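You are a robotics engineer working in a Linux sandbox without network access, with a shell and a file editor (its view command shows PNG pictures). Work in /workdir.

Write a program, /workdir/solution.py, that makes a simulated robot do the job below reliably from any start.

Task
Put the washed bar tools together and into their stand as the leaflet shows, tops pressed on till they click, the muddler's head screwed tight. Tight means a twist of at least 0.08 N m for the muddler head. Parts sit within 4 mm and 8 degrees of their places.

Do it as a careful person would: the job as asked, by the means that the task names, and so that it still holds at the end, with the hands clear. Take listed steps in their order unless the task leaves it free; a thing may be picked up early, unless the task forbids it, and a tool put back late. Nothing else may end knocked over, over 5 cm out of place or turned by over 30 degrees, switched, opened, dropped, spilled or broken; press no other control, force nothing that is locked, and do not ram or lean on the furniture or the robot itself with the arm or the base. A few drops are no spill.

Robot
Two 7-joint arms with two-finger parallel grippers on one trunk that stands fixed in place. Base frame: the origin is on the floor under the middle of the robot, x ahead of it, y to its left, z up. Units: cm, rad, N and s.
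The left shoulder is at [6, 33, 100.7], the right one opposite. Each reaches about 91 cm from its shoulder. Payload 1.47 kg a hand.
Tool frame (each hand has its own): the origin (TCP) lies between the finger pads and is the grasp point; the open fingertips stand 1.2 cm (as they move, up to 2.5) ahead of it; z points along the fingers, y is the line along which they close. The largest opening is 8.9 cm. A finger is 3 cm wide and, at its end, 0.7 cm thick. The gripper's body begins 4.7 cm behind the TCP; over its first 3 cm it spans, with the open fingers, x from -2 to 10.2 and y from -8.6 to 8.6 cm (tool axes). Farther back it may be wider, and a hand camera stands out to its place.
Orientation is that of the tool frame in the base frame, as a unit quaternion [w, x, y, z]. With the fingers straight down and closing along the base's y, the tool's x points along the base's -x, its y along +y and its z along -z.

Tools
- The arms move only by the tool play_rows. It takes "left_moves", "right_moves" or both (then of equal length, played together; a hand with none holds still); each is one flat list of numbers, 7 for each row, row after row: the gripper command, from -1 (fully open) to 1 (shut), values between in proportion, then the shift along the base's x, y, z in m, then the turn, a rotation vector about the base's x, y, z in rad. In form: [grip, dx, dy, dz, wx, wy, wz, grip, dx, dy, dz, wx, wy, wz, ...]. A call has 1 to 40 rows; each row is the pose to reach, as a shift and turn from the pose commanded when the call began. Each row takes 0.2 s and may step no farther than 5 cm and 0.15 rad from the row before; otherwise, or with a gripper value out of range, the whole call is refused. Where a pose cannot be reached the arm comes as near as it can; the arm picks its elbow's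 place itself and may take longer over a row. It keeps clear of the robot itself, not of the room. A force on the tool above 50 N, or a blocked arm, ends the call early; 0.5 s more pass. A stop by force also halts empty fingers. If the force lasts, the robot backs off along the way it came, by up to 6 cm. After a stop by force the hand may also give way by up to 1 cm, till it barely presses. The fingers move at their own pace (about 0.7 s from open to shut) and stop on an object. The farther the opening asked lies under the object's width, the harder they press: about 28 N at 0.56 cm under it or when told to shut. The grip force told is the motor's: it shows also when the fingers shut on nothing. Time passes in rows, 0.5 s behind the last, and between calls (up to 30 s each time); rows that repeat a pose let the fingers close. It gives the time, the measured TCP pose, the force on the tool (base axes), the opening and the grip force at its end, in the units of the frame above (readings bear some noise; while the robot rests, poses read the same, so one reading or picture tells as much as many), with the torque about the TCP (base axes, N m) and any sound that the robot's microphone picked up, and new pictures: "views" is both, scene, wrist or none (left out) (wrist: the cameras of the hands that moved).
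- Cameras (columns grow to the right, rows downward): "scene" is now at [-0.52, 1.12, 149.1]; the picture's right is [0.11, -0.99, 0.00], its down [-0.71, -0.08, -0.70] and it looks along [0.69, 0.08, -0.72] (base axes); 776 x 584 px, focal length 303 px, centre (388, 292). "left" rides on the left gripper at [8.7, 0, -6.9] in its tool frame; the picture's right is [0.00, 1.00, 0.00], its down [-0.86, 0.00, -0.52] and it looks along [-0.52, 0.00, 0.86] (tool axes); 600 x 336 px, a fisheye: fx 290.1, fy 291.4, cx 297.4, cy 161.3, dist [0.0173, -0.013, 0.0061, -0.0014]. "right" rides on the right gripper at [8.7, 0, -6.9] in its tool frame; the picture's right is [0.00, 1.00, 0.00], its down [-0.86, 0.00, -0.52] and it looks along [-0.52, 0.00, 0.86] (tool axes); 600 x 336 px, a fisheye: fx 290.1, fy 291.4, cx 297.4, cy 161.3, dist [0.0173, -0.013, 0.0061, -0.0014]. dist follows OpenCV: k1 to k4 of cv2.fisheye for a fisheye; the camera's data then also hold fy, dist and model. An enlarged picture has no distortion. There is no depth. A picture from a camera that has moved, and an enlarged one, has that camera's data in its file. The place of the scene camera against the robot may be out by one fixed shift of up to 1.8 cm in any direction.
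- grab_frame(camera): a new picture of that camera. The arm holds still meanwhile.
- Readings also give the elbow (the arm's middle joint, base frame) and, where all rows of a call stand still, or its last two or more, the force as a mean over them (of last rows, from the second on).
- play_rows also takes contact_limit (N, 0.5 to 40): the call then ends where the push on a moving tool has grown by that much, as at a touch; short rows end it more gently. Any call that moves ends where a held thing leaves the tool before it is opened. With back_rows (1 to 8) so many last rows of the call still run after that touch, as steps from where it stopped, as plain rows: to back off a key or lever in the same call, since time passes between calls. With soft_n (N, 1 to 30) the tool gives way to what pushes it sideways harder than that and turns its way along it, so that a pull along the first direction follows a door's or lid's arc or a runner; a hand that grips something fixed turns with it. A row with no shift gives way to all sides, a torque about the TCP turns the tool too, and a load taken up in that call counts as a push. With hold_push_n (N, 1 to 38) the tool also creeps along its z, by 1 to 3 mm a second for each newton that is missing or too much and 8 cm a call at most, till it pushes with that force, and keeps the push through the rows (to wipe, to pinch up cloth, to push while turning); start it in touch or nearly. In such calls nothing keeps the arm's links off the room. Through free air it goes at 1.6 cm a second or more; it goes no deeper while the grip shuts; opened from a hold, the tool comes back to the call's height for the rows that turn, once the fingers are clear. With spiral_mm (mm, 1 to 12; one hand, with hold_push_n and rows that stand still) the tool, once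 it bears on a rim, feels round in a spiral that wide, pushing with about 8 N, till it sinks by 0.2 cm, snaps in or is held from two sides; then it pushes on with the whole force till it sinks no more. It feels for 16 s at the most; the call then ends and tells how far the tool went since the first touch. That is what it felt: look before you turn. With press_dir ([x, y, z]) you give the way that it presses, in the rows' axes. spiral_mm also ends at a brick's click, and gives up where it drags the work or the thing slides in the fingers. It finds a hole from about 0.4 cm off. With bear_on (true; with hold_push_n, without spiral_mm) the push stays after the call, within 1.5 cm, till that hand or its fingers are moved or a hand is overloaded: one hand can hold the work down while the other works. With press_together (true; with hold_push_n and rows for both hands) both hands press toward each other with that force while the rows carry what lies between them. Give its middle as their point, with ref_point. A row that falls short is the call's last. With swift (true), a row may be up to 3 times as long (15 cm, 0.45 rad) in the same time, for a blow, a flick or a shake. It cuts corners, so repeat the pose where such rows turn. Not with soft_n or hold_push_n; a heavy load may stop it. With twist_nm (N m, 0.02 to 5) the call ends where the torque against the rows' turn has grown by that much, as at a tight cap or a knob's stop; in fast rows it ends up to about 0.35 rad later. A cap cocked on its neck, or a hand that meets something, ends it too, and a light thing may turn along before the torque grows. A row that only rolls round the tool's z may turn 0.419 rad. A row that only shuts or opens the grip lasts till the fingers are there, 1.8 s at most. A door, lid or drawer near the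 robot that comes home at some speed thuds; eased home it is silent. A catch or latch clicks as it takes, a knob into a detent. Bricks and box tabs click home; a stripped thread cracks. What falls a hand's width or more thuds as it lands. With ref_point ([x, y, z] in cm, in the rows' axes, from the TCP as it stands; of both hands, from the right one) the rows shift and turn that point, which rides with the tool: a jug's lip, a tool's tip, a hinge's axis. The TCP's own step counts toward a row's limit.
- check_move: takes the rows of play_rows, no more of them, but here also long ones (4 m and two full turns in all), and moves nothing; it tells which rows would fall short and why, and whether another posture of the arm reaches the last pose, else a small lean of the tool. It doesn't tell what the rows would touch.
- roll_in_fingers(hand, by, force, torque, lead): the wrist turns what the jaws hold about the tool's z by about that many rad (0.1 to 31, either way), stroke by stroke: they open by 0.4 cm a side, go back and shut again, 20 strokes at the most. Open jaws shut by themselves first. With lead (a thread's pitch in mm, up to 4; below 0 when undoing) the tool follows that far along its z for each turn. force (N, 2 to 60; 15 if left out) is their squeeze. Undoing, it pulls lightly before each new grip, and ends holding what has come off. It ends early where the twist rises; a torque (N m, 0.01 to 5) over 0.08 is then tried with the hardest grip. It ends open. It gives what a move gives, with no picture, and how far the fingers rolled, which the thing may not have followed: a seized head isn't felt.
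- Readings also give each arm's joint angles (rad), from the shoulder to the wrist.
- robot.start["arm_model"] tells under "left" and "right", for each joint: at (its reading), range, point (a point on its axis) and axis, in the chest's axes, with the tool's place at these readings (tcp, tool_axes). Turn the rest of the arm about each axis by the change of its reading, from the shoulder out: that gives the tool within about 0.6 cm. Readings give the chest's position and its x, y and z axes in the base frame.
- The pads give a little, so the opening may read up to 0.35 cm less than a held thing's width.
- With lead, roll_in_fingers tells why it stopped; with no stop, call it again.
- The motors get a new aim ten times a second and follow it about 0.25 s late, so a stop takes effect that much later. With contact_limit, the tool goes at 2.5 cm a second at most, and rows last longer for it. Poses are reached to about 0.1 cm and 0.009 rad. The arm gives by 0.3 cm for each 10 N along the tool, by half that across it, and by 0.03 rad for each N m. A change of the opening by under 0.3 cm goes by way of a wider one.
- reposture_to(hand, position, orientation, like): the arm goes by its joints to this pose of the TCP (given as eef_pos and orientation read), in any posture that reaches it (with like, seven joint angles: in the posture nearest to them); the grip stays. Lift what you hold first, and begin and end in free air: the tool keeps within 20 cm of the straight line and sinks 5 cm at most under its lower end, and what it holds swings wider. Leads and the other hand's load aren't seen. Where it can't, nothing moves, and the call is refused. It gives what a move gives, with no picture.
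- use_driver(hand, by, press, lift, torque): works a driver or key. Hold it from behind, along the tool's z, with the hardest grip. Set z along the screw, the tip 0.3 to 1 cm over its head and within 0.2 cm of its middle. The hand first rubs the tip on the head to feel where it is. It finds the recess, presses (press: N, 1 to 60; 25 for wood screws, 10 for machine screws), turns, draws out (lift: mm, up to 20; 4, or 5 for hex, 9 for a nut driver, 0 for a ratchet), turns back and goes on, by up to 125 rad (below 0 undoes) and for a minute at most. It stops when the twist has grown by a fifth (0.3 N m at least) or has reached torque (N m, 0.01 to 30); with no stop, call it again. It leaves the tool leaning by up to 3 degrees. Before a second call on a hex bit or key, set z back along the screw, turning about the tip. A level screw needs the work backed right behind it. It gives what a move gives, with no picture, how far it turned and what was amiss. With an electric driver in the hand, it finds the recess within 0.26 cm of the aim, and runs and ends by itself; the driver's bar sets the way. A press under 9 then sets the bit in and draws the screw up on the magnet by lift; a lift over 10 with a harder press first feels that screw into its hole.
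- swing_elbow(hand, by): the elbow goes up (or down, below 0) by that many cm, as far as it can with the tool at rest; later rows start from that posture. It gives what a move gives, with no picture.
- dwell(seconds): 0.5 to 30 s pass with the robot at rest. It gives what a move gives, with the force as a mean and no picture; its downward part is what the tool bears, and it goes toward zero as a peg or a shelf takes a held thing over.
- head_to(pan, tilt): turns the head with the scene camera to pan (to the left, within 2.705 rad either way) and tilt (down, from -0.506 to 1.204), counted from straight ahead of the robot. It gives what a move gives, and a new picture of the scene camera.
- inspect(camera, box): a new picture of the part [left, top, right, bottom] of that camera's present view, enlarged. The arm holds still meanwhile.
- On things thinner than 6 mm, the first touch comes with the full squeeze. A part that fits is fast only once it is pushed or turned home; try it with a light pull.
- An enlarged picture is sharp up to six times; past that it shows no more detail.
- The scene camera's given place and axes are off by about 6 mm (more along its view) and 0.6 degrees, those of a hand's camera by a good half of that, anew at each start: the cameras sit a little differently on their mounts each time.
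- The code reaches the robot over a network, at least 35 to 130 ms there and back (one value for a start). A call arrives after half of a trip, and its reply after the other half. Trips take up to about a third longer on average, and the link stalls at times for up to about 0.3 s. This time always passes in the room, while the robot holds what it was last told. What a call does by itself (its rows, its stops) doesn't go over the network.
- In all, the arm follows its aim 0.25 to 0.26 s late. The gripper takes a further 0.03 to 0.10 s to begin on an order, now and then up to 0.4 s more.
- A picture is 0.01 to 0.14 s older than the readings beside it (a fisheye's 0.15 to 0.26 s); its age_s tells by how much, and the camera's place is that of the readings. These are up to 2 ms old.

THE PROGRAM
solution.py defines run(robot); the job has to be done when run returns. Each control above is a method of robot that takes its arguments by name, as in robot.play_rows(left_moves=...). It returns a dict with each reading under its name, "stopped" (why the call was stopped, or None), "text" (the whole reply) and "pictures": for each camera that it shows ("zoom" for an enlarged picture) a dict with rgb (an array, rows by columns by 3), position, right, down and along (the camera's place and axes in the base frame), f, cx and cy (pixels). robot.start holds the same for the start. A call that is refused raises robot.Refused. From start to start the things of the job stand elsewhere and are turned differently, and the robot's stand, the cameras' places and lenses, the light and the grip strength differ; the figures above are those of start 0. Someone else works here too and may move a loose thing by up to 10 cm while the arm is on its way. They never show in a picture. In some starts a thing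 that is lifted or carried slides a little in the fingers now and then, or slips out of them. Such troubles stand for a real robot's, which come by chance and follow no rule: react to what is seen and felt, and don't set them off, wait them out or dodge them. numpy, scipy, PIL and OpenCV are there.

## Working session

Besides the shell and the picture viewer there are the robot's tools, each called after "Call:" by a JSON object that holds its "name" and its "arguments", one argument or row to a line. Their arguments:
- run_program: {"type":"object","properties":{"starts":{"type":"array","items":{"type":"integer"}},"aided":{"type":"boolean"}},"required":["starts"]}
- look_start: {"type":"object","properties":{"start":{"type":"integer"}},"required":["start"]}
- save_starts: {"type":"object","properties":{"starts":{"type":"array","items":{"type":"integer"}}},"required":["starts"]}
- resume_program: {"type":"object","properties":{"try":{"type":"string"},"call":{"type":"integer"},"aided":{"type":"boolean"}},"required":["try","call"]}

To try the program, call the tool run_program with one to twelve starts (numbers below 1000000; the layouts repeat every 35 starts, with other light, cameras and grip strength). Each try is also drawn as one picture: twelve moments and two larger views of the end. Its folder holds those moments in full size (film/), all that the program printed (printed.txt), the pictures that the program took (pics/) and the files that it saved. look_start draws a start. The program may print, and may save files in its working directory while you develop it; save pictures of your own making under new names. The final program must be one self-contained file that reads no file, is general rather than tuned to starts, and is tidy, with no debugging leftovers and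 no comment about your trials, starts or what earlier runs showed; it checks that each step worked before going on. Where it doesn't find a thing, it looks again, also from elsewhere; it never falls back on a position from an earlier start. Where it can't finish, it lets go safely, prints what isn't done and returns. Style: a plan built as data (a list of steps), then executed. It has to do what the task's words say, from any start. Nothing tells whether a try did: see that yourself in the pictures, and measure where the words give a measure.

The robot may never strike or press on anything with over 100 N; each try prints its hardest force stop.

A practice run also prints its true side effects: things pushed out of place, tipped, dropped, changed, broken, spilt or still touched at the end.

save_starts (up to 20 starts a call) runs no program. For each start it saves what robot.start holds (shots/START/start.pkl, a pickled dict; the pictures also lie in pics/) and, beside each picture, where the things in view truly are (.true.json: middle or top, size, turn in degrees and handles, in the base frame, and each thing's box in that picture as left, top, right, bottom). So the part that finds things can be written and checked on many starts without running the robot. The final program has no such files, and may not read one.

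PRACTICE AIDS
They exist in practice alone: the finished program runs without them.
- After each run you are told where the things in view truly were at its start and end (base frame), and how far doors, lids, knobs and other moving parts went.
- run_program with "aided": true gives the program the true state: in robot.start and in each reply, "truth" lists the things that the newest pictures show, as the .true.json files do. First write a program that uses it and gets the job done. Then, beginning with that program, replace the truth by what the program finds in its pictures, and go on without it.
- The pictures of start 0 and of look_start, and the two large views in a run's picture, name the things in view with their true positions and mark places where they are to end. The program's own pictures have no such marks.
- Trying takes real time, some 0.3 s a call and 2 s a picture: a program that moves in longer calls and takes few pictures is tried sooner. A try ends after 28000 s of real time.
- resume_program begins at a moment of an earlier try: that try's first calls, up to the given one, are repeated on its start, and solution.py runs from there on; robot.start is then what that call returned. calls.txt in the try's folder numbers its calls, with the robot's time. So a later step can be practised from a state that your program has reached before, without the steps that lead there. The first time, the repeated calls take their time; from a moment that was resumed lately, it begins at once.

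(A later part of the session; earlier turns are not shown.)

```bash
cd /workdir/dev; cat src/p3_shapes.py
```

```text
# --------------------------------------------------------------------------
# The shapes of the things
# --------------------------------------------------------------------------

COUNTER = 80.0
HOLE_DEPTH = 3.2


def circle(radius, step):
    """Unit vectors round the z axis, about step apart at this radius."""
    a = np.linspace(0, 2 * np.pi, int(2 * np.pi * radius / step) + 6, endpoint=False)
    return np.c_[np.cos(a), np.sin(a), np.zeros_like(a)]


# Bounds on log(red / green), log(blue / green) and log(brightness / the picture's median).
COLOURS = {
    'brass': ((0.1, 0.7), (-2.6, -0.6), (-1.6, 9)), 'yellow': ((0.05, 0.45), (-9, -1.25), (-1, 9)),
    'wood': ((0.28, 0.75), (-1.4, -0.5), (-1.5, 0.5)), 'dark wood': ((0.2, 0.9), (-1.1, -0.12), (-9, -0.25)),
    'red glass': ((0.28, 2.0), (-1.3, 0.0), (-9, 0.3)), 'red': ((0.65, 9), (-0.7, 0.2), (-1.2, 9)),
    'cream': ((-0.05, 0.35), (-0.75, 0.05), (-1, 9)), 'white': ((-0.08, 0.25), (-0.55, 0.1), (-0.6, 9)),
    'steel': ((-0.12, 0.24), (-0.55, 0.12), (-1.3, 9)), 'green': ((-9, 0.05), (-9, -0.45), (-9, 9)),
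    'black': ((-0.3, 0.4), (-0.6, 0.3), (-9, -0.8)),
}


class Turned:
    """A turned part: its profile (height, radius) from the foot up, the corners (by number) or other circles
    that show all round, and its colours as (from height, to height, name). It may have a blade on its end, or a
    hollow: the height of its open end, and the height and radius of a circle that shows through that end alone.
    """

    def __init__(self, profile, rings=(), colours=(), blade=None, hollow=None):
        self.z, self.r = np.array([(profile[0][0], 0), *profile, (profile[-1][0], 0)], float).T
        self.z += 1e-5 * np.arange(len(self.z))
        self.rings, self.colours, self.blade = rings, colours, blade
        self.hollow = hollow and Hollow(*hollow, self.r.max() - 0.25)
        self.normals = unit(np.c_[np.diff(self.z), -np.diff(self.r)])
        self.skin, self.skin_normals = self._surface(0.45 if self.r.max() < 4 else 0.9)
        self.length, self.radius = self.skin[:, 2].max(), max(self.r.max(), self.skin[:, 1].max())
        self.centre, self.bound = self.length / 2 * UP, np.hypot(self.length / 2, self.radius)

    def radius_at(self, z):
        return np.interp(z, self.z[1:-1], self.r[1:-1], left=0, right=0)

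    def sag(self, axes):
        """How far the lowest point lies under the middle, for each direction of the axis."""
        return (norm(axes[:, :2])[:, None] * self.r - axes[:, 2:] * (self.z - self.length / 2)).max(1)

    def depth(self, points):
        """How far each point lies inside."""
        return self.radius_at(points[:, 2]) - norm(points[:, :2])

    def _surface(self, step):
        points, normals = [self.z[-1] * UP[None]], [UP[None]]
        for z0, z1, r0, r1, (out, up) in zip(self.z, self.z[1:], self.r, self.r[1:], self.normals):
            for t in np.linspace(0, 1, int(np.hypot(z1 - z0, r1 - r0) / step) + 1, endpoint=False):
                r = r0 + t * (r1 - r0)
                c = circle(r, step)
                points.append(r * c + (z0 + t * (z1 - z0)) * UP)
                normals.append(out * c + up * UP)
        if self.blade:
            points.append(self.blade.outward(self.blade.disc.skin))
            normals.append(unit(self.blade.disc.skin_normals @ self.blade.axes.T))
        return np.vstack(points), np.vstack(normals)

    def patches(self, eye):
        """For each band of colour, some points on it that face the eye."""
        facing = self.skin[(unit(eye - self.skin) * self.skin_normals).sum(1) > 0.35]
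        for low, high, colour in self.colours:
            points = facing[(facing[:, 2] > low) & (facing[:, 2] < high)]
            yield colour, points[np.linspace(0, len(points) - 1, min(len(points), 24)).astype(int)]

    def edges(self, eye, step):
        """Points on the edges that show from the eye, and the edges' directions."""
        points, tangents = [], []
        reach, facing = np.hypot(eye[0], eye[1]) + 1e-9, np.arctan2(eye[1], eye[0])
        for z0, z1, r0, r1, (out, up) in zip(self.z, self.z[1:], self.r, self.r[1:], self.normals):
            cosine = (r0 - up * (eye[2] - z0) / out) / reach if out > 0.01 else 2
            if abs(cosine) < 1:
                n = int(np.hypot(z1 - z0, r1 - r0) / step) + 1
                t = (np.arange(n)[:, None] + 0.5) / n
                for a in (facing + np.arccos(cosine), facing - np.arccos(cosine)):
                    c = np.array([np.cos(a), np.sin(a), 0])
                    a0, a1 = r0 * c + z0 * UP, r1 * c + z1 * UP
                    points.append(a0 + t * (a1 - a0))
                    tangents.append(np.tile(unit(a1 - a0), (n, 1)))
        corners = list(zip(self.z[1:-1], self.r[1:-1]))
        for i, (z, r) in enumerate(corners + [ring for ring in self.rings if isinstance(ring, tuple)]):
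            c = circle(r, step)
            if i < len(corners) and i not in self.rings:
                front = [out * (c @ eye - r) + up * (eye[2] - z) > 0 for out, up in self.normals[i:i + 2]]
                c = c[front[0] != front[1]]
            points.append(r * c + z * UP)
            tangents.append(np.c_[-c[:, 1], c[:, 0], c[:, 2]])
        points, tangents = np.vstack(points), np.vstack(tangents)
        shown = ~self.hides(points, eye, -0.04)
        points, tangents = [points[shown]], [tangents[shown]]
        if self.blade:
            rim, along = self.blade.disc.edges(self.blade.inward(eye), step)
            points.append(self.blade.outward(rim))
            tangents.append(along @ self.blade.axes.T)
        return np.vstack(points), np.vstack(tangents)

    def hides(self, points, eye, margin=0.0):
        """Which points have this part between them and the eye."""
        way = unit(eye - points) + 1e-9
        t = (self.z[1:-1] - points[:, 2:]) / way[:, 2:]
        crossings = points[:, None, :2] + t[..., None] * way[:, None, :2]
        hidden = ((t > 0.1) & (norm(crossings) < self.r[1:-1] + margin)).any(1)
        t = -(points[:, :2] * way[:, :2]).sum(1) / (way[:, :2] ** 2).sum(1)
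        nearest = points + np.maximum(t, 0.2)[:, None] * way
        radius = self.radius_at(nearest[:, 2])
        hidden |= (radius > 0) & (norm(nearest[:, :2]) < radius + margin)
        if self.blade:
            hidden |= self.blade.disc.hides(self.blade.inward(points), self.blade.inward(eye), margin)
        return hidden


class Hollow(namedtuple('Hollow', 'end height radius mouth')):
    def edges(self, eye, step):
        c, part_way = circle(self.radius, step), (self.end - self.height) / (eye[2] - self.height + 1e-9)
        c = c[(norm(self.radius * c + part_way * level(eye - self.radius * c)) < self.mouth) & (0 < part_way < 1)]
        return self.radius * c + self.height * UP, np.cross(UP, c)


class Blade:
    """A disc or lens, narrowed by a factor, that faces along a part's x with its middle at a height."""

    def __init__(self, disc, narrowing, height):
        self.disc = disc
        self.axes = np.array([[0, 0, 1], [narrowing, 0, 0], [0, 1, 0]], float)
        self.origin = np.array([-disc.length / 2, 0, height])

    def outward(self, points):
        return points @ self.axes.T + self.origin

    def inward(self, points):
        return (points - self.origin) @ np.linalg.inv(self.axes).T


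def lens(half_thickness, radius):
    return Turned([(half_thickness * (np.sin(a) - np.sin(-1.35)), radius * np.cos(a))
                   for a in np.linspace(-1.35, 1.35, 9)])


Hole = namedtuple('Hole', 'x y radius')


class Block:
    """A block with holes in its top; the origin lies in the top, x points away from the robot."""

    def __init__(self, low, high, height, holes):
        self.low, self.high, self.height = np.array(low), np.array(high), height
        self.holes = {name: Hole(*hole) for name, hole in holes.items()}
        self.solid = Boxes([box([*low, -height], [*high, 0])])
        self.skin = self.solid.skin
        self.centre, self.bound = self.solid.centres[0], norm(self.solid.halves[0])

    def seat(self, name, depth):
        """The point that lies this deep in the hole of this name."""
        hole = self.holes[name]
        return np.array([hole.x, hole.y, -depth])

    def depth(self, points):
        """How far each point lies inside."""
        off_holes = [np.maximum(norm(points[:, :2] - [hole.x, hole.y]) - hole.radius, -HOLE_DEPTH - points[:, 2])
                     for hole in self.holes.values()]
        return np.min([-self.solid.distance(points), *off_holes], 0)

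    def patches(self, eye):
        return ()

    def edges(self, eye, step):
        points, tangents = [], []
        for hole in self.holes.values():
            c = circle(hole.radius, step)
            points.append(hole.radius * c + [hole.x, hole.y, 0])
            tangents.append(np.c_[-c[:, 1], c[:, 0], c[:, 2]])
        (x0, y0), (x1, y1) = self.low, self.high
        corners = np.array([[x0, y0, 0], [x1, y0, 0], [x1, y1, 0], [x0, y1, 0]])
        for a, b in zip(corners, np.roll(corners, 1, 0)):
            t = np.linspace(0.02, 0.98, int(norm(b - a) / step / 2))[:, None]
            points.append(a + t * (b - a))
            tangents.append(np.tile(unit(b - a), (len(t), 1)))
        return np.vstack(points), np.vstack(tangents)

    def hides(self, points, eye, margin=0.0):
        return self.solid.hides(points, eye, -0.03)


SYRUP = [(0, 2.5), (10.7, 2.5), (13.3, 1.25), (15.3, 1.25)]
SHAPES = {
    'stand': Block((-8.2, -14.6), (7.8, 11.0), height=4.0, holes={
        'body': (3.4, 7.2, 2.6), 'julep': (6, 0, 0.66), 'stirrer 1': (6, -6.8, 0.5), 'stirrer 2': (6, -12.2, 0.5),
        'bottle': (0, 0, 2.0), 'handle': (0, -6.4, 1.2), 'reamer': (0, -12.2, 0.95),
        'large thimble': (-5.2, 8.2, 1.8), 'small thimble': (-5.8, 3.0, 1.4), 'pick 1': (-6.2, -2.0, 0.265),
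        'pick 2': (-6.2, -5.6, 0.265), 'pick 3': (-6.2, -9.2, 0.265), 'pick 4': (-6.2, -12.8, 0.265)}),
    'rack': Block((-23.7, -5.5), (1.75, 5.5), height=3.8, holes={
        'julep': (0, 0, 0.66), 'stirrer 1': (-6.05, 3.5, 0.5), 'stirrer 2': (-6.05, -3.5, 0.5),
        'pick 1': (-16.9, 3.5, 0.265), 'pick 2': (-16.9, -3.5, 0.265), 'pick 3': (-11.5, 3.5, 0.265),
        'pick 4': (-11.5, -3.5, 0.265), 'pourer': (-22.0, 3.5, 0.68), 'spare': (-22.0, -3.5, 0.9)}),
    'body': Turned([(0, 2.27), (9.8, 2.83)], [1], [(1, 9.5, 'brass')]),
    'top': Turned([(0, 2.36), (0.65, 2.4), (0.7, 2.8), (1.5, 2.85), (2.3, 2.65), (3.0, 2.35), (3.7, 1.27),
                   (4.95, 1.27), (5.1, 1.12)], [8], [(1, 5.2, 'brass')]),
    'cap': Turned([(0, 1.57), (2.0, 1.57), (2.1, 1.44)], [2, (0, 1.38)], [(0.3, 2.2, 'brass')], hollow=(0, 1.5, 1.38)),
    'bottle': Turned([(0, 1.9), (5.7, 1.9), (6.8, 1.68), (7.85, 1.05), (9.6, 1.05)], [1, 4, (3.3, 1.9), (9.6, 0.66)],
                     [(0.3, 3.1, 'red glass'), (3.5, 5.5, 'cream'), (5.9, 9.5, 'red glass')]),
    'pourer': Turned([(0, 0.43), (0.2, 0.55), (1.3, 0.55), (1.3, 1.02), (2.3, 1.02), (2.3, 0.38), (4.5, 0.2)], [4, 6],
                     [(1.4, 4.6, 'steel')]),
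    'handle': Turned([(0, 1.1), (12.33, 1.1), (12.43, 1.05), (12.43, 0.38), (13.7, 0.38), (13.8, 0.31)], [2, 5],
                     [(0.5, 12, 'dark wood')]),
    'head': Turned([(0, 1.35), (2.3, 1.35), (2.6, 1.12)], [1], [(0.3, 2.7, 'white')], hollow=(0, 0.01, 0.42)),
    'reamer': Turned([(0, 0.83), (8, 0.83), (8, 1.62), (9.2, 1.62), (11.3, 1.05), (12.6, 0.2)], [],
                     [(0.5, 7.5, 'wood'), (8.2, 12.4, 'yellow')]),
    'large thimble': Turned([(0, 1.55), (0.15, 1.7), (6.6, 1.7)], [2], [(0.5, 6.5, 'steel')], hollow=(6.6, 0.4, 1.6)),
    'small thimble': Turned([(0, 1.15), (0.15, 1.3), (5.4, 1.3)], [2], [(0.5, 5.3, 'steel')], hollow=(5.4, 0.4, 1.2)),
    'pick': Turned([(0, 0.1), (0.5, 0.17), (7.65, 0.17), (7.65, 0.59), (8.65, 0.59), (9, 0.24)], [4, 5],
                   [(7.9, 9.1, 'red')]),
    'stirrer': Turned([(0, 0.4), (4.1, 0.4), (4.5, 0.27), (15.2, 0.27)], [], [(0.5, 18.5, 'brass')],
                      Blade(lens(0.25, 1.8), 0.6, 16.9)),
    'julep': Turned([(0, 0.42), (0.15, 0.57), (8.4, 0.57), (9, 0.35)], [], [(0.5, 8.5, 'black')],
                    Blade(Turned([(0, 2.48), (0.2, 2.48)], [0, 1]), 1, 11.5)),
    'red syrup': Turned(SYRUP, [(5.3, 2.5), (9.1, 2.5)], [(0.3, 4.5, 'red glass'), (9.5, 12.5, 'red glass')]),
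    'green syrup': Turned(SYRUP, [(5.3, 2.5), (9.1, 2.5)], [(0.3, 4.5, 'green'), (9.5, 12.5, 'green')]),
    'carafe': Turned([(0, 5.15), (3, 5.45), (11.1, 3.55), (11.1, 5.1), (11.6, 5.1), (11.6, 1.95), (18.75, 5.7)],
                     [4, 6], [(12, 18.7, 'cream')]),
    'kettle': Turned([(0, 8.8), (2, 8.8), (2, 8.1), (21.3, 5.9), (23.8, 2)], [1, 3], [(0.2, 1.9, 'black')]),
    'cup': Turned([(0, 3), (2.5, 4.7), (6.45, 5.5)], [2]),
}


class Thing:
    """A named thing and where it is believed to be (None while that is unknown).

    A faint thing is one that was missed in a picture although it had not moved. One that is astray may lie at any
    tilt. A block's pose follows the close views of the hand that works at it; its anchor is where the head sees it.
    """

    def __init__(self, name, pose=None):
        self.name, self.pose, self.last_pose, self.anchor = name, pose, None, None
        self.faint, self.astray, self.searches = False, False, 0
        self.kind = name.rstrip(' 1234')
        self.shape = SHAPES[self.kind]

    @property
    def middle(self):
        return self.pose.apply(self.shape.centre)

    def cloud(self):
        return self.pose.apply(self.shape.skin)

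    def lose(self, astray=False):
        self.last_pose, self.pose, self.astray, self.searches = self.pose, None, astray, 0

    def on_counter(self):
        return isinstance(self.shape, Turned) and self.cloud()[:, 2].min() < COUNTER + 0.3
```

```bash
cd /workdir/dev; cat src/p4_vision.py
```

```text
# --------------------------------------------------------------------------
# Pictures, and fitting shapes to them
# --------------------------------------------------------------------------

Match = namedtuple('Match', 'view points normals targets')
Fit = namedtuple('Fit', 'pose score')


def nudge(x):
    """The small motion of six numbers: a shift and a rotation vector."""
    return Pose(x[:3], turn(x[3:]))


def sample(image, uv):
    flat = uv.reshape(-1, 2).astype(np.float32)
    rows = -(-len(flat) // 1000) or 1
    grid = np.resize(flat, (rows, 1000, 2)) if len(flat) else np.zeros((1, 1000, 2), np.float32)
    values = cv2.remap(image, grid, None, cv2.INTER_LINEAR, borderMode=cv2.BORDER_REPLICATE)
    return values.reshape(rows * 1000, -1)[:len(flat)].reshape(*uv.shape[:-1], -1 if len(flat) else 3)


class Camera:
    """A camera, and the correction to its stated place."""

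    def __init__(self, name, doubt):
        self.name = name
        self.doubt = np.array([doubt] * 3 + [0.012] * 3)
        self.mount = Pose()


class View:
    """A picture, where it was taken from, and the robot's parts that may stand in it, as (pose, boxes, margin)."""

    def __init__(self, picture, camera, limbs):
        self.camera, self.limbs = camera, limbs
        u, _, vt = np.linalg.svd(np.column_stack([picture['right'], picture['down'], picture['along']]))
        self.stated = Pose(picture['position'], u @ vt)
        self.f = np.array([picture['f'], picture.get('fy', picture['f'])])
        self.centre = np.array([picture['cx'], picture['cy']]) - 0.5
        self.fisheye = picture['dist'] if picture.get('model') == 'fisheye' else None
        self.size = np.array(picture['rgb'].shape[1::-1])
        self.rgb = np.asarray(picture['rgb'])
        self.image = cv2.GaussianBlur(np.sqrt(self.rgb / self.rgb.mean() + 0.02).astype(np.float32), (0, 0), 0.8)
        self.correction, self.novel = Pose(), np.ones(self.rgb.shape[:2], np.uint8)
        self._grain, self._tint = {}, {}

    @property
    def pose(self):
        return self.stated @ self.camera.mount @ self.correction

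    def project(self, points, pose=None):
        q = (pose or self.pose).local(points)
        if self.fisheye is None:
            return self.centre + self.f * q[..., :2] / np.maximum(q[..., 2:], 1e-3)
        r = norm(q[..., :2]) + 1e-9
        a = np.arctan2(r, q[..., 2])
        bent = a * np.polyval([*self.fisheye[::-1], 1], a * a)
        return self.centre + self.f * q[..., :2] * (bent / r)[..., None]

    def rays(self, uv):
        """The ways that pixels of an enlarged picture look."""
        return unit(np.c_[(uv - self.centre) / self.f, np.ones(len(uv))] @ self.pose.R.T)

    def inside(self, uv, border=2):
        return ((uv > border) & (uv < self.size - 1 - border)).all(-1)

    def pixel_size(self, point):
        return norm(point - self.pose.p) / self.f[0]

    def clear(self, points, others):
        """Which points lie in the picture with no limb or other thing in front of them."""
        eye = self.pose.p
        shown = self.inside(self.project(points))
        for pose, boxes, margin in self.limbs:
            if shown.any():
                shown[shown] = ~boxes.hides(pose.local(points[shown]), pose.local(eye), margin)
        if not shown.any():
            return shown
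        middle = points[shown].mean(0)
        way, spread = unit(middle - eye), norm(points[shown] - middle).max()
        for other in others:
            if shown.any() and norm(np.cross(other.middle - eye, way)) < other.shape.bound + spread:
                shown[shown] = ~other.shape.hides(other.pose.local(points[shown]), other.pose.local(eye), 0.05)
        return shown

    def grain(self, blur):
        """The way edges run at each pixel, as a vector of twice their angle; short where they are faint."""
        if blur not in self._grain:
            gx, gy = (cv2.Sobel(self.image, cv2.CV_32F, *d, scale=1 / 8) for d in ((1, 0), (0, 1)))
            xx, yy, xy = (cv2.GaussianBlur(a.sum(2), (0, 0), blur) for a in (gx * gx, gy * gy, gx * gy))
            self._grain[blur] = np.dstack([xx - yy, 2 * xy]) / (xx + yy + 0.02 ** 2)[..., None]
        return self._grain[blur]

    def open_ground(self, low, high, z=COUNTER):
        """Where an enlarged picture looks past the robot onto a level rectangle."""
        uv = np.mgrid[3:self.size[1]:6, 3:self.size[0]:6][::-1].transpose(1, 2, 0)
        rays, eye = self.rays(uv.reshape(-1, 2)), self.pose.p
        points = eye + rays * (z - eye[2]) / np.minimum(rays[:, 2:], -0.1)
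        shown = self.clear(points, ()) & ((points[:, :2] > low) & (points[:, :2] < high)).all(1)
        return cv2.erode(cv2.resize(shown.reshape(uv.shape[:2]).astype(np.uint8), self.size), np.ones((25, 25)))

    def changes(self, earlier):
        """Where the picture differs from an earlier one of the same view."""
        low, high = (spread(earlier.image, np.ones((3, 3))) for spread in (cv2.erode, cv2.dilate))
        changed = np.uint8(norm(cv2.GaussianBlur(self.image - np.clip(self.image, low, high), (0, 0), 1)) > 0.04)
        _, labels, stats, _ = cv2.connectedComponentsWithStats(changed)
        return cv2.dilate(changed & (stats[labels, cv2.CC_STAT_AREA] > 25), np.ones((7, 7)))

    def mark_unexplained(self, things, solid=False):
        """Take the things' edges, or all that the turned ones cover, out of what is novel."""
        for thing in things:
            uv = self.outline(thing.shape, thing.pose, [other for other in things if other is not thing], 2)[1]
            for u, v in uv:
                cv2.circle(self.novel, (round(u), round(v)), round(0.12 / self.pixel_size(thing.middle)) + 1, 0, -1)
            if solid and len(uv) and isinstance(thing.shape, Turned):
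                cv2.fillConvexPoly(self.novel, cv2.convexHull(uv.round().astype(np.int32)), 0)

    def novelty(self, shape, pose, others):
        """For each point of a shape's outline that shows here, whether nothing else explains an edge at it."""
        return sample(self.novel, self.outline(shape, pose, others)[1])[:, 0]

    def tint(self, colour):
        """Where the picture has this colour."""
        if colour not in self._tint:
            logs = np.log(cv2.GaussianBlur(self.rgb.astype(np.float32), (0, 0), 0.8) + 4)
            red, green, blue = logs.transpose(2, 0, 1)
            values = (red - green, blue - green, logs.max(2) - np.log(np.median(self.rgb[::4, ::4]) + 4))
            within = [(value > low) & (value < high) for value, (low, high) in zip(values, COLOURS[colour])]
            self._tint[colour] = np.all(within, 0).astype(np.uint8)
        return self._tint[colour]

    def colour_votes(self, shape, pose, others=(), shifts=np.zeros((1, 3))):
        """For each shift of the pose, which of the shape's points in view have the colour they should."""
        votes = [np.zeros((len(shifts), 0))]
        for colour, local in shape.patches(pose.local(self.pose.p)):
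            points = pose.apply(local)
            points = points[self.clear(points, others)]
            if len(points):
                votes.append(sample(self.tint(colour), self.project(points + shifts[:, None]))[..., 0])
        return np.hstack(votes)

    def outline(self, shape, pose, others=(), spacing=3.0):
        """Points on a shape's edges that show here (shape's frame), their pixels and normals."""
        step = max(spacing * self.pixel_size(pose.p), 0.05)
        local, tangents = shape.edges(pose.local(self.pose.p), step)
        points = pose.apply(local)
        uv = self.project(points)
        along = self.project(points + step * tangents @ pose.R.T) - uv
        keep = self.clear(points, others) & (norm(along) > 0.2 * spacing)
        return local[keep], uv[keep], unit(along[keep])[:, ::-1] * [1, -1]

    def support(self, shape, pose, others=(), blur=0.6):
        """How well each point of a shape's outline is borne out, from -1 to 1."""
        _, uv, normals = self.outline(shape, pose, others)
        return (sample(self.grain(blur), uv)[:, :2] * doubled(normals)).sum(1)

    def match(self, shape, pose, reach, others=()):
        """Pair the points of a shape's outline with edges in the picture within reach (cm)."""
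        local, uv, normals = self.outline(shape, pose, others)
        width = max(reach / self.pixel_size(pose.p), 1.5)
        offsets = np.arange(-np.ceil(width) - 1, np.ceil(width) + 1.1, 0.5)
        across = uv[:, None] + offsets[:, None] * normals[:, None]
        sideways = (normals[:, ::-1] * [1, -1])[:, None]
        colours = sum(sample(self.image, across + s * sideways) for s in (-1.2, 0, 1.2)) / 3
        slope = norm(np.gradient(colours, 0.5, axis=1))
        before, here, after = slope[:, :-2], slope[:, 1:-1], slope[:, 2:]
        merit = here / (here + 0.04) * np.exp(-0.7 * (offsets[1:-1] / width) ** 2)
        merit *= (here >= before) & (here >= after) & (here > 0.012)
        at = (np.arange(len(uv)), merit.argmax(1))
        fine = (before[at] - after[at]) / (before[at] + after[at] - 2 * here[at] - 1e-9) / 4
        targets = (uv * normals).sum(1) + offsets[1:-1][at[1]] + fine
        found = merit[at] > 0
        return Match(self, local[found], normals[found], targets[found])


def doubled(normals):
    x, y = normals[..., 0], normals[..., 1]
    return np.stack([x * x - y * y, 2 * x * y], -1)


def misfit(match, pose, camera_pose=None):
    uv = match.view.project(pose.apply(match.points), camera_pose)
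    return (uv * match.normals).sum(1) - match.targets


def settle(residuals, x, doubt):
    """Robust least squares (pixels); doubt is each unknown's prior spread about 0, and 0 fixes it."""
    x, free = x.copy(), np.flatnonzero(doubt)
    r = residuals(x)
    if len(r) < 8:
        return x
    J = np.column_stack([(residuals(x + 1e-4 * np.eye(len(x))[i]) - r) / 1e-4 for i in free])
    step, stiffness = np.zeros(len(free)), (3.0 / doubt[free]) ** 2
    for _ in range(6):
        e = r + J @ step
        weights = 1 / (1 + (e / max(1.5 * np.median(np.abs(e)), 0.4)) ** 2) ** 1.5
        step = -np.linalg.solve((J.T * weights) @ J + np.diag(stiffness), (J.T * weights) @ r + stiffness * x[free])
    x[free] += step
    return x


def colour_factor(votes):
    return np.minimum(1, 0.2 + 1.2 * (votes.sum(1) + 2) / (votes.shape[1] + 3))


def likeness(shape, pose, views, others=()):
    """How well the views bear out a shape's edges, up to 1; few points in view count for little.

    Colours count only on the counter, as shiny parts take on the colour of the wood or fingers round them.
    """
    values = [view.support(shape, pose, others) for view in views]
    weights = np.array([len(v) / (len(v) + 30) for v in values])
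    edges = sum(w * v.mean() for w, v in zip(weights, values) if len(v)) / max(weights.sum(), 0.5)
    if pose.apply(shape.skin)[:, 2].min() > COUNTER + 0.3:
        return edges
    return edges * colour_factor(np.hstack([view.colour_votes(shape, pose, others) for view in views]))[0]


def evidence(shape, pose, views, others):
    """How much speaks for a shape's edges in all, less what speaks against them."""
    return sum((view.support(shape, pose, others) - 0.3).sum() for view in views)


def fit(shape, pose, views, doubt, reaches=(0.4, 0.25, 0.12, 0.06), others=(), frame=None):
    """Move a shape till its edges lie on those in the views.

    doubt gives the freedom along and about (rad) the axes of frame, by default the base's at the shape's foot.
    """
    frame = frame or Pose(pose.p)
    rest, x, doubt = frame.inverse() @ pose, np.zeros(6), np.array(doubt, float)
    for reach in reaches:
        matches = [view.match(shape, frame @ nudge(x) @ rest, reach, others) for view in views]
        x = settle(lambda v: np.concatenate([misfit(m, frame @ nudge(v) @ rest) for m in matches]), x, doubt)
    pose = frame @ nudge(x) @ rest
    return Fit(pose, likeness(shape, pose, views, others))


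def best_of(fits):
    return max(fits, key=lambda found: found.score, default=Fit(None, -1))


def register(view, block, others):
    """Turn a view by a hair so that the block shows where it is known to be."""
    x, doubt = np.zeros(6), np.array([0, 0, 0, 0.004, 0.004, 0])
    for reach in (0.2, 0.1):
        match, uncorrected = view.match(block.shape, block.pose, reach, others), view.stated @ view.camera.mount
        x = settle(lambda v: misfit(match, block.pose, uncorrected @ nudge(v)), x, doubt)
        view.correction = nudge(x)


def scan(view, shape, pose, shifts, others=(), blur=1.5, spacing=5.0):
    """The support for a shape at pose plus each of the shifts, which should be small against its distance."""
    local, _, normals = view.outline(shape, pose, others, spacing)
    if len(local) < 10:
        return np.zeros(len(shifts))
    uv = view.project(pose.apply(local) + shifts[:, None])
    votes = (sample(view.grain(blur), uv) * doubled(normals)).sum(2) * view.inside(uv)
    return votes.sum(1) / (len(local) + 8) * colour_factor(view.colour_votes(shape, pose, others, shifts))


def square(half, step):
    """Level shifts that fill a square."""
    a = np.arange(-half + step / 2, half, step)
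    return np.array([(x, y, 0) for x in a for y in a])


def distinct(poses, count):
    """The first few of the poses that differ from each other."""
    kept = []
    for pose in poses:
        if len(kept) < count and all(norm(pose.p - other.p) > 0.6 or pose.axis @ other.axis < 0.9 for other in kept):
            kept.append(pose)
    return kept


def proposals(shape, poses, half, views, others, count):
    """The most likely places of a shape, each within half of one of the poses."""
    found = []
    for view in views:
        for pose in poses:
            middle = pose.apply(shape.centre)
            if view.inside(view.project(middle), -20):
                size = view.pixel_size(middle)
                step = max(0.3, 2 * size)
                shifts = square(half, step)
                scores = scan(view, shape, pose, shifts, others, blur=round(min(step / size / 2, 3)), spacing=6)
                found.append((scores.max(), pose + shifts[scores.argmax()]))
    return distinct([pose for _, pose in sorted(found, key=lambda f: -f[0])], count)


def calibrate(block, views):
    """Find together where a block stands and how the cameras sit on their mounts."""
    cameras, start = list({view.camera.name: view.camera for view in views}.values()), block.pose
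    doubt = np.concatenate([[4, 4, 0, 0, 0, 0.1], *(camera.doubt for camera in cameras)])

    def put(x):
        block.pose = start @ nudge(x[:6])
        for camera, part in zip(cameras, x[6:].reshape(-1, 6)):
            camera.mount = nudge(part)

    def residuals(x):
        put(x)
        return np.concatenate([misfit(match, block.pose) for match in matches])

    x = np.zeros(len(doubt))
    for reach in (9, 2, 0.6, 0.25, 0.12, 0.06, 0.06):
        matches = []
        for view in views:
            pose = block.pose
            if reach > 0.3:
                shifts = square(reach, max(0.1, reach / 45))
                pose = pose + shifts[scan(view, block.shape, pose, shifts, spacing=8).argmax()]
            matches.append(view.match(block.shape, pose, min(reach, 0.25)))
        x = settle(residuals, x, doubt)
        put(x)


# --------------------------------------------------------------------------
# Finding a part that lies at any tilt
# --------------------------------------------------------------------------

def pose_along(shape, middle, axis):
    """The pose of a part with this middle and axis, its x as far up as it goes."""
    across = unit(np.cross(axis, UP + [1e-4, 0, 0]))
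    return Pose(middle - shape.length / 2 * axis, np.column_stack([np.cross(across, axis), across, axis]))


def end_for_end(shape, pose):
    return pose @ Pose(shape.length * UP, about_y(180))


def laid_flat(shape, pose):
    """The poses near this one in which a part would lie on a level surface."""
    hull = cv2.convexHull(np.float32([*zip(shape.r, shape.z - shape.length / 2)]))[:, 0]
    tilts = [bearing(b - a) for a, b in zip(hull, np.roll(hull, -1, 0))
             if b[1] - a[1] > 0.8 and a @ unit(b - a) < 0.6 and b @ unit(b - a) > -0.6]
    return [pose.turned(turn(np.radians(tilt - pose.tilt) * unit(np.cross(UP, pose.axis))), pose.apply(shape.centre))
            for tilt in tilts if abs(tilt - pose.tilt) < 18]


@functools.cache
def sketches(shape, count=40, step=0.02):
    """A part's outline as seen at every ten degrees from its axis: points, and the piece that each stands for."""
    points, pieces = [], []
    for angle in range(5, 180, 10):
        outline, tangents = shape.edges(shape.centre + about_y(angle) @ (50 * UP), step)
        picks = np.linspace(0, len(outline) - 1, count).astype(int)
        points.append(outline[picks] - shape.centre)
        pieces.append(tangents[picks] * step * len(outline) / count)
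    return np.array(points), np.array(pieces)


def sketch_support(view, shape, middles, axes, blur):
    """For many poses at once, how much of a part's outline (cm) the novel edges of a view bear out."""
    to_eye = unit(view.pose.p - middles)
    across = unit(np.cross(axes, to_eye))
    frames = np.stack([np.cross(across, axes), across, axes], 1)
    angles = np.degrees(np.arccos(0.9999 * (to_eye * axes).sum(1))).astype(int) // 10
    points, pieces = (table[angles] @ frames for table in sketches(shape))
    uv = view.project(middles[:, None] + points)
    along = view.project(middles[:, None] + points + pieces) - uv
    grain = view.grain(int(np.clip(blur / view.pixel_size(middles.mean(0)), 1, 6))) * view.novel[..., None]
    votes = -(sample(grain, uv) * doubled(unit(along))).sum(2) * view.inside(uv)
    return ((votes - 0.15) * norm(along)).sum(1) * view.pixel_size(middles)


def sow(view, shape, floors, rng, count):
    """Middles and axes of a part that has one flank on a novel edge of the view and its lowest point on a floor."""
    grain = view.grain(2).reshape(-1, 2)
    chances = view.novel.ravel() * norm(grain).astype(float) ** 2 + 1e-12
    pixels = rng.choice(len(grain), count, p=chances / chances.sum())
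    uv, angles = np.c_[np.divmod(pixels, view.size[0])[::-1]], np.arctan2(*grain[pixels].T[::-1]) / 2
    rays = view.rays(uv)
    normals = unit(np.cross(rays, view.rays(uv + np.c_[-np.sin(angles), np.cos(angles)])))
    flat = unit(np.cross(normals, UP))
    slopes = np.where(rng.random(count) < 0.6, rng.choice(6, count) % 4 * np.pi / 2, rng.uniform(0, 2 * np.pi, count))
    axes = np.cos(slopes)[:, None] * flat + np.sin(slopes)[:, None] * np.cross(normals, flat)
    heights, sides = rng.uniform(0, shape.length, (count, 1)), rng.choice([-1, 1], (count, 1))
    offsets = (heights - shape.length / 2) * axes + sides * shape.radius_at(heights) * normals
    z = rng.choice(floors, count) + shape.sag(axes) + offsets[:, 2]
    return view.pose.p + rays * (z[:, None] - view.pose.p[2]) / rays[:, 2:] - offsets, axes


def tumbled_poses(shape, views, lead, count, base=COUNTER):
    """The most likely poses of a part that rests at or just over a height, grown from the lead view's novel edges."""
    def support(middles, axes, blur):
        afloat = np.maximum(0, np.abs(middles[:, 2] - shape.sag(axes) - base - 2) - 2.1)
        return sum(sketch_support(view, shape, middles, axes, blur) - 5 * afloat for view in views)

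    if lead.novel.sum() < 30:
        return []
    rng = np.random.default_rng(0)
    batches = [sow(lead, shape, base + np.array([0, 0, 0.7, 3.9]), rng, 3000) for _ in range(10)]
    best = np.concatenate([support(*batch, 0.3) for batch in batches]).argsort()[-150:]
    middles, axes = (np.vstack(part)[best] for part in zip(*batches))
    for spread in np.geomspace(0.5, 0.08, 10):
        noise = spread * rng.normal(size=(len(middles), 20, 8)) * (np.arange(20) > 1)[:, None]
        slides = noise[..., 6:7] * axes[:, None] + noise[..., 7:] * unit(middles - lead.pose.p)[:, None]
        tried_middles = middles[:, None] + 0.4 * noise[..., :3] + 2 * slides
        tried_axes = unit(axes[:, None] + noise[..., 3:6] / shape.bound)
        tried_axes[:, 1] *= -1
        scores = support(tried_middles.reshape(-1, 3), tried_axes.reshape(-1, 3), 0.1 + spread / 2).reshape(-1, 20)
        at = np.arange(len(middles)), scores.argmax(1)
        middles, axes = tried_middles[at], tried_axes[at]
    return distinct([pose_along(shape, middles[i], axes[i]) for i in np.argsort(-scores[at])], count)
```

```bash
cd /workdir/dev; cat src/p5_world.py
```

```text
# --------------------------------------------------------------------------
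# Keeping track of where things are
# --------------------------------------------------------------------------

LOOSE = ('body', 'top', 'cap', 'bottle', 'handle', 'head', 'reamer', 'large thimble', 'small thimble')
RACKED = ('stirrer 1', 'stirrer 2', 'julep', 'pourer', 'pick 1', 'pick 2', 'pick 3', 'pick 4')
# Other things that may stand near, with the corners of the part of the counter to search, from the stand.
LEFT, BACK, RIGHT = ((-22, 20), (20, 55)), ((10, -30), (36, 35)), ((-22, -68), (22, -38))
BYSTANDERS = {'red syrup': LEFT, 'green syrup': LEFT, 'carafe': BACK, 'kettle': BACK, 'cup 1': RIGHT, 'cup 2': RIGHT}
# Parts that go on other parts: the host, the height of the part's foot on it, and how deep the two overlap.
MOUNTS = {'top': ('body', 8.9, 0.9), 'cap': ('top', 3.7, 1.45), 'pourer': ('bottle', 8.3, 1.3),
          'head': ('handle', 12.9, 0.9)}
WORK_AREA = (np.array([-22.0, -44.0]), np.array([22.0, 44.0]))
SLENDER = ('pick', 'stirrer', 'julep')
SURE, GOOD, LIKELY, DOUBTFUL = 0.72, 0.65, 0.5, 0.33


class Goal(namedtuple('Goal', 'base point depth axes', defaults=[None])):
    """Where a part's foot is to rest: a point of its base, that deep under the rim; with no base, in the open."""

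    @property
    def pose(self):
        if not self.base:
            return Pose(self.point, self.axes)
        return Pose(self.base.pose.apply(self.point), about_z(self.base.pose.yaw))

    @property
    def host(self):
        return self.base if self.base and isinstance(self.base.shape, Turned) else None


class Eyes:
    """The three cameras."""

    def __init__(self, link, hands):
        self.link, self.hands = link, {hand.name: hand for hand in hands}
        self.cameras = {'scene': Camera('scene', 1.5), **{name: Camera(name, 0.4) for name in self.hands}}
        self.plain = {name: self._view(name, picture) for name, picture in link.readings['pictures'].items()}
        self.on_tool = {name: hand.pose.inverse() @ self.plain[name].stated for name, hand in self.hands.items()}

    def _view(self, name, picture):
        limbs = [(hand.pose, gripper(hand.gap), 0.03 if hand.name == name else 0.3) for hand in self.hands.values()]
        limbs += [(Pose(), hand.arm.limbs(hand.joints), 1.0) for hand in self.hands.values() if hand.name != name]
        return View(picture, self.cameras[name], limbs)

    def turn_head(self, pan, tilt):
        self.plain['scene'] = self._view('scene', self.link.call('head_to', pan=pan, tilt=tilt)['pictures']['scene'])
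        return self.plain['scene']

    def steady(self):
        self.link.call('dwell', seconds=0.5)

    def whole(self, name):
        return self._view(name, self.link.call('grab_frame', camera=name)['pictures'][name])

    def part(self, name, frame):
        reply = self.link.call('inspect', camera=name, box=[int(x) for x in frame])
        return self._view(name, reply['pictures']['zoom'])

    def frame(self, name, points):
        """The part of a camera's present view that takes in the points."""
        plain = self.plain[name]
        place = self.hands[name].pose @ self.on_tool[name] if name in self.hands else plain.stated
        uv = np.clip(plain.project(points, place @ plain.camera.mount), 0, plain.size)
        size = np.clip(np.ptp(uv, axis=0) + 10, 120, plain.size)
        corner = np.clip((uv.min(0) + uv.max(0) - size) / 2, 0, plain.size - size)
        return (*corner, *(corner + size))

    def zoom(self, name, points):
        return self.part(name, self.frame(name, points))

    def aim_at(self, hand, point, heading, pitch, height):
        """The tool pose at this height from which the hand's camera sees the point above the fingers."""
        camera = Pose(R=attitude(heading, pitch)) @ self.on_tool[hand.name]
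        ray = camera.R @ [0, -0.15, 1]
        return Pose(point + ray * (height + camera.p[2] - point[2]) / ray[2] - camera.p, attitude(heading, pitch))


def corners(low, high):
    return np.array(list(itertools.product(*zip(low, high))), float)


def around(point, reach):
    return point + corners([-reach] * 3, [reach] * 3)


def lattice(low, high, step):
    """The middles of level square tiles that cover a rectangle."""
    counts = np.maximum(1, np.ceil((high - low) / step))
    xs, ys = ((a + b) / 2 + step * (np.arange(n) - (n - 1) / 2) for a, b, n in zip(low, high, counts))
    return [np.array([x, y]) for x in xs for y in ys]


class World:
    """All things, and how they are found and followed in the pictures."""

    def __init__(self, hands):
        self.hands = hands
        self.things = {name: Thing(name) for name in ('stand', 'rack', *LOOSE, *RACKED, *BYSTANDERS)}
        self.stand, self.rack = self['stand'], self['rack']

    def __getitem__(self, name):
        return self.things[name]

    def known(self, *but):
        return [thing for thing in self.things.values() if thing.pose and thing not in but]

    def missing(self):
        """The things of the job that are not found, and any other that was seen before and has gone."""
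        return [thing for thing in self.things.values()
                if not thing.pose and (thing.name not in BYSTANDERS or thing.last_pose)]

    def area(self, margin=0.0):
        return self.stand.pose.p[:2] + WORK_AREA[0] - margin, self.stand.pose.p[:2] + WORK_AREA[1] + margin

    def goal(self, thing):
        """Where a part is to end."""
        if thing.name in MOUNTS:
            host, height, depth = MOUNTS[thing.name]
            return Goal(self[host], height * UP, depth)
        return Goal(self.stand, self.stand.shape.seat(thing.name, HOLE_DEPTH), HOLE_DEPTH)

    def rack_seat(self, thing):
        depth = MOUNTS[thing.name][2] if thing.name in MOUNTS else HOLE_DEPTH
        return Goal(self.rack, self.rack.shape.seat(thing.name, depth), depth)

    def homes(self, thing):
        """The seats in which a part may be found."""
        goals = [self.goal(thing)] if thing.name in LOOSE + RACKED else []
        goals += [self.rack_seat(thing)] if thing.name in RACKED else []
        return [goal for goal in goals if goal.base.pose]

    def in_place(self, thing):
        goal = self.goal(thing)
        if not (thing.pose and goal.base.pose) or (goal.host and not self.in_place(goal.host)):
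            return False
        off = thing.pose.apply(goal.depth * UP) - goal.pose.apply(goal.depth * UP)
        return (norm(level(off)) < (0.35 if goal.host else 0.5) and -0.7 < off[2] < 0.35 and thing.pose.tilt < 7
                and (not thing.shape.blade or abs(wrapped(thing.pose.yaw - goal.pose.yaw, 180)) < 7))

    def sunk(self, thing):
        """How far a thing must rise to come out of whatever it stands in."""
        cloud = thing.cloud()
        foot = cloud[cloud[:, 2].argmin()]
        rims = [other.cloud()[:, 2].max() for other in self.known(thing) if (
            other.shape.solid.distance(other.pose.local(foot[None]))[0] < 0 if isinstance(other.shape, Block)
            else other.pose.p[2] < foot[2] - 1 and norm(level(thing.middle - other.middle)) < other.shape.radius)]
        return max(0, max(rims, default=0) - foot[2])

    def refit(self, thing, views, pose=None, reaches=(0.35, 0.2, 0.1, 0.06)):
        """Fit a thing that rests at about this pose, with the freedom that its support leaves it."""
        pose, others, slender = pose or thing.pose, self.known(thing), thing.kind in SLENDER
        if isinstance(thing.shape, Block):
            doubt = (1, 1, 0, 0, 0, 0.1)
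        elif pose.tilt > 12:
            doubt = (1, 1, 0, 0, 0, 0.2)
        elif pose.p[2] < COUNTER + 0.3:
            doubt = (1, 1, 0, 0, 0, 0)
        elif slender:
            doubt = (0.1, 0.1, 0, 0.05, 0.05, 0.3 if thing.shape.blade else 0)
        else:
            doubt = (0.15, 0.15, 0, 0.01, 0.01, 0)
        best = fit(thing.shape, pose, views, doubt, reaches, others)
        if slender and pose.tilt < 12 and best.score < GOOD:
            pivot = pose.apply(HOLE_DEPTH / 2 * UP)
            upright = Pose(pivot - HOLE_DEPTH / 2 * UP, about_z(pose.yaw))
            leaning = [upright.turned(turn(0.07 * way), pivot) for way in circle(0.7, 1)]
            best = best_of([best, *(fit(thing.shape, start, views, doubt, reaches, others) for start in leaning)])
        return best

    def move_block(self, block, pose):
        """Note a block's new pose; what stands in it goes along."""
        held, change = [hand.load for hand in self.hands], pose @ block.pose.inverse()
        riders = [thing for thing in self.known(block, *held) if not thing.on_counter()
                  and block.shape.solid.distance(block.pose.local(thing.pose.at_height(COUNTER + 1).p[None]))[0] < 0]
        for thing in (block, *riders):
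            thing.pose = change @ thing.pose

    def follow_block(self, block, view):
        """Refit a block in a close view."""
        others, shifts = self.known(block), square(0.6, 0.05)
        scores = scan(view, block.shape, block.anchor, shifts, others, spacing=6) - 0.6 * norm(shifts) ** 2
        found = fit(block.shape, block.anchor + shifts[scores.argmax()], [view], (0.2, 0.2, 0, 0, 0, 0), (0.1, 0.06),
                    others)
        self.move_block(block, found.pose if found.score > LIKELY else block.anchor)

    def track_block(self, block, views):
        """Follow a block in the head's views, even if it has been moved far."""
        self.move_block(block, block.anchor)
        found = self.refit(block, views)
        pose = found.pose if found.score > LIKELY else self.find_block(block, views, *self.area())
        if pose and norm(pose.apply(block.shape.skin) - block.cloud()).max() > 0.3:
            block.anchor, block.faint = pose, False
            self.move_block(block, pose)

    def refit_load(self, hand, views):
        """Find how the load sits in the fingers, where it may have slid or swung."""
        thing, tool = hand.load, hand.pose
        pose = tool @ hand.hold
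        across = unit(np.cross(tool.R[:, 1], pose.axis))
        frame = Pose(hand.pinch(pose), np.column_stack([across, np.cross(pose.axis, across), pose.axis]))

        def attempt(slide, swing, play=0.5):
            start = frame @ Pose(slide * UP, about_y(swing)) @ frame.inverse() @ pose
            doubt = (0.5, 0.1, play, 0.03, 0.2 if thing.kind in SLENDER else 0.4 * play + 0.01,
                     0.4 if thing.shape.blade else 0)
            return fit(thing.shape, start, views, doubt, (0.3, 0.15, 0.08, 0.05), self.known(thing), frame)

        unmoved, best = attempt(0, 0, play=0.01), attempt(0, 0)
        if unmoved.score < SURE:
            best = best_of(attempt(*start) for start in itertools.product((0.4, 0, -0.4, -0.8, -1.2, -1.7), fan(5, 1)))
        if best.score < LIKELY:
            starts = [*itertools.product((0, -0.6, -1.2), fan(6, 4)[3:]), *itertools.product((-2.3, -3, -3.7), fan(8, 1))]
            best = best_of([best, *(attempt(*start) for start in starts)])
        if best.score < unmoved.score + 0.04:
            best = unmoved
        if best.score > DOUBTFUL:
            hand.hold, thing.pose = tool.inverse() @ best.pose, best.pose

    def shows(self, thing, view):
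        """Whether enough of a thing is in view to tell if it is there."""
        others = self.known(thing)
        blocks = [other for other in others if isinstance(other.shape, Block)]
        edges = thing.pose.apply(thing.shape.edges(thing.pose.local(view.pose.p), 0.4)[0])
        above_holes = np.all([block.shape.solid.distance(block.pose.local(edges)) > 0 for block in blocks], 0)
        seen = view.clear(edges[above_holes], others)
        return len(seen) and seen.mean() > 0.55 and len(view.outline(thing.shape, thing.pose, others)[0]) > 25

    def check(self, things, views):
        """Follow those of the things that should show in the views; returns the ones that are not there."""
        gone = []
        for thing in things:
            telling = [view for view in views if not thing.faint and self.shows(thing, view)]
            if telling and max(likeness(thing.shape, thing.pose, [v], self.known(thing)) for v in telling) < DOUBTFUL:
                best = best_of(self.refit(thing, [view]) for view in telling)
                if best.score < DOUBTFUL:
                    gone.append(thing)
                elif best.score > LIKELY and thing.on_counter():
                    thing.pose = best.pose
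        return gone

    def on_counter(self):
        held = [hand.load for hand in self.hands]
        return [thing for thing in self.known(*held) if thing.on_counter()]

    def collides(self, thing, pose):
        """Whether a thing cannot be at this pose for another that is there."""
        cloud, middle = pose.apply(thing.shape.skin), pose.apply(thing.shape.centre)
        others = [other for other in self.known(thing) if not any(
            MOUNTS.get(a.name, [None])[0] == b.name for a, b in ((thing, other), (other, thing)))]
        return any(norm(middle - other.middle) < 1.5 or 'thimble' not in other.name
                   and (other.shape.depth(other.pose.local(cloud)) > 0.3).mean() > 0.03 for other in others)

    def assign(self, guesses, views):
        """Give things their places, surest first, and near ones before far ones. guesses is a list of (thing, pose)."""
        fits = []
        for thing, pose in guesses:
            pose, score = self.refit(thing, views, pose, (0.4, 0.2, 0.1))
            moved = norm(pose.p - thing.last_pose.p) if thing.last_pose else np.nan
            fits.append((score - 0.2 * (moved > 20), moved < 0.6, thing, pose))
        for score, stayed, thing, pose in sorted(fits, key=lambda f: -f[0]):
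            enough = DOUBTFUL if stayed or (thing.name in BYSTANDERS and not thing.last_pose) else LIKELY
            if not thing.pose and score > enough and not self.collides(thing, pose):
                thing.pose, thing.faint = pose, stayed

    def search_area(self, thing):
        """The corners of the part of the counter where a missing thing may be."""
        low, high = self.area()
        if not thing.last_pose:
            return low, high
        near = thing.last_pose.p[:2] - 14, thing.last_pose.p[:2] + 14
        return near if thing.name in BYSTANDERS else (np.minimum(low, near[0]), np.maximum(high, near[1]))

    def standing_guesses(self, thing, views, low, high):
        """Where within a rectangle a thing may stand on the counter, as judged from each view."""
        guesses = []
        for view in views:
            close = view.camera.name != 'scene'
            tile = 4 if close else max(7, 2 * thing.shape.radius)
            poses = [Pose([*xy, COUNTER]) for xy in lattice(low, high, tile)
                     if not close or norm(xy - view.pose.p[:2]) < 15]
            guesses += proposals(thing.shape, poses, tile / 2, [view], self.known(), 1 if close else 2)
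        if thing.last_pose:
            guesses += proposals(thing.shape, [Pose(thing.last_pose.at_height(COUNTER).p)], 2, views, self.known(), 1)
        return [(thing, pose) for pose in guesses]

    def find_block(self, block, views, low, high):
        """The pose of a block within a rectangle, or None."""
        poses = [Pose([*xy, COUNTER + block.shape.height], about_z(yaw))
                 for xy in lattice(low, high, 10) for yaw in fan(3, 5)]
        best = best_of(self.refit(block, views, pose, (0.8, 0.4, 0.2))
                       for pose in proposals(block.shape, poses, 5, views, self.known(block), 3))
        return best.pose if best.score > 0.4 else None

    def suspect_points(self, thing, views):
        """Where a fallen part may lie, and within what distance: by what is new in the head's views, or as it was."""
        shape, last, found = thing.shape, thing.last_pose.p, []
        for view in views:
            view.mark_unexplained(self.known(), solid=True)
            for pose in tumbled_poses(shape, [view], view, 3):
                middle, eye = pose.apply(shape.centre), view.pose.p
                point = eye + (middle - eye) * (COUNTER + 2.5 - eye[2]) / (middle[2] - eye[2])
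                support = sketch_support(view, shape, middle[None], pose.axis[None], 0.12)[0]
                found.append((support / (1 + (norm(level(point - last)) / 35) ** 2), point))
        points = []
        for _, point in sorted(found, key=lambda f: -f[0])[:4]:
            if all(norm(point - other) > 4 for other in points):
                points.append(point)
        host = self.goal(thing).host
        if host and host.pose and norm(level(host.middle - last)) < 6:
            points.insert(0, host.pose.apply(host.shape.length * UP))
        return [(point, 3.5) for point in points] + [(level(last) + (COUNTER + 2.5) * UP, 11)]

    def fit_fallen(self, thing, head, close, point):
        """The best fit near a point of a part that may lie at any tilt."""
        shape, others = thing.shape, self.known(thing)
        head = max(head, key=lambda view: -norm(view.project(point) - view.centre))
        for view in close:
            view.mark_unexplained(others)
        views = [head, *close]
        starts = [pose for lead in views[:2] for pose in tumbled_poses(shape, views, lead, 4, point[2] - 2.5)]
        starts = [spun(pose, spin) for pose in distinct(starts, 6) for spin in range(0, 180 if shape.blade else 1, 45)]
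        starts += [thing.last_pose, *(goal.pose for goal in self.homes(thing))]
        starts += [pose for _, pose in self.standing_guesses(thing, views[:2], point[:2] - 10, point[:2] + 10)]

        def attempt(pose):
            found = fit(shape, pose, views, (1, 1, 1, 0.2, 0.2, 0.3 if shape.blade else 0), (0.3, 0.15, 0.08), others,
                        pose @ Pose(shape.centre))
            seen = [view.novelty(shape, found.pose, others) for view in close]
            possible = (found.pose.apply(shape.skin)[:, 2].min() > COUNTER - 0.5 and sum(len(s) > 25 for s in seen) > 1
                        and np.concatenate(seen).mean() > 0.6 and not self.collides(thing, found.pose))
            return found if possible else Fit(pose, -1)

        best = best_of(attempt(pose) for pose in starts if norm(level(pose.p - point)) < 16)
        if best.score <= DOUBTFUL:
            return best
        twin = best_of(attempt(end_for_end(shape, best.pose) + 0.7 * slide * best.pose.axis) for slide in fan(1, 2))
        options = []
        for pose in [found.pose for found in (best, twin) if found.score > DOUBTFUL]:
            stayed = norm(pose.apply(shape.centre) - thing.last_pose.apply(shape.centre)) < 2
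            for start in (pose, *laid_flat(shape, pose)):
                found = self.refit(thing, views, self.at_rest(thing, start), (0.15, 0.08))
                weight = 1 + 0.15 * (start is not pose) + 0.1 * stayed * (pose.axis @ thing.last_pose.axis)
                options.append((weight * evidence(shape, found.pose, views, others), found))
        pose, score = max(options, key=lambda option: option[0])[1]
        return Fit(end_for_end(shape, pose) if self.reversed(thing, pose, close) else pose, score)

    def reversed(self, thing, pose, views):
        """Whether the views show the hollow of a part that has been out of sight to be at its other end."""
        if not (thing.shape.hollow and thing.last_pose):
            return False
        as_is, turned = (evidence(thing.shape.hollow, p, views, self.known(thing))
                         for p in (pose, end_for_end(thing.shape, pose)))
        return turned > as_is + 6

    def at_rest(self, thing, pose):
        """The pose, moved onto the seat or surface that it all but rests on."""
        shape, middle = thing.shape, pose.apply(thing.shape.centre)
        for home in self.homes(thing):
            if pose.tilt < 8 and norm(home.pose.p - pose.p) < 0.5:
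                return Pose(home.pose.p, about_z(pose.yaw))
        if thing.name in LOOSE and abs(pose.axis[2]) > 0.99:
            pose = pose_along(shape, middle, np.sign(pose.axis[2]) * UP)
        floors = np.array([COUNTER, *(block.pose.p[2] - z for block in (self.stand, self.rack) for z in (0, HOLE_DEPTH))])
        gaps = floors - pose.apply(shape.skin)[:, 2].min()
        gap = gaps[np.abs(gaps).argmin()] if abs(gaps[0]) > 0.45 else gaps[0]
        return pose + gap * UP if abs(gap) < 0.5 else pose
```

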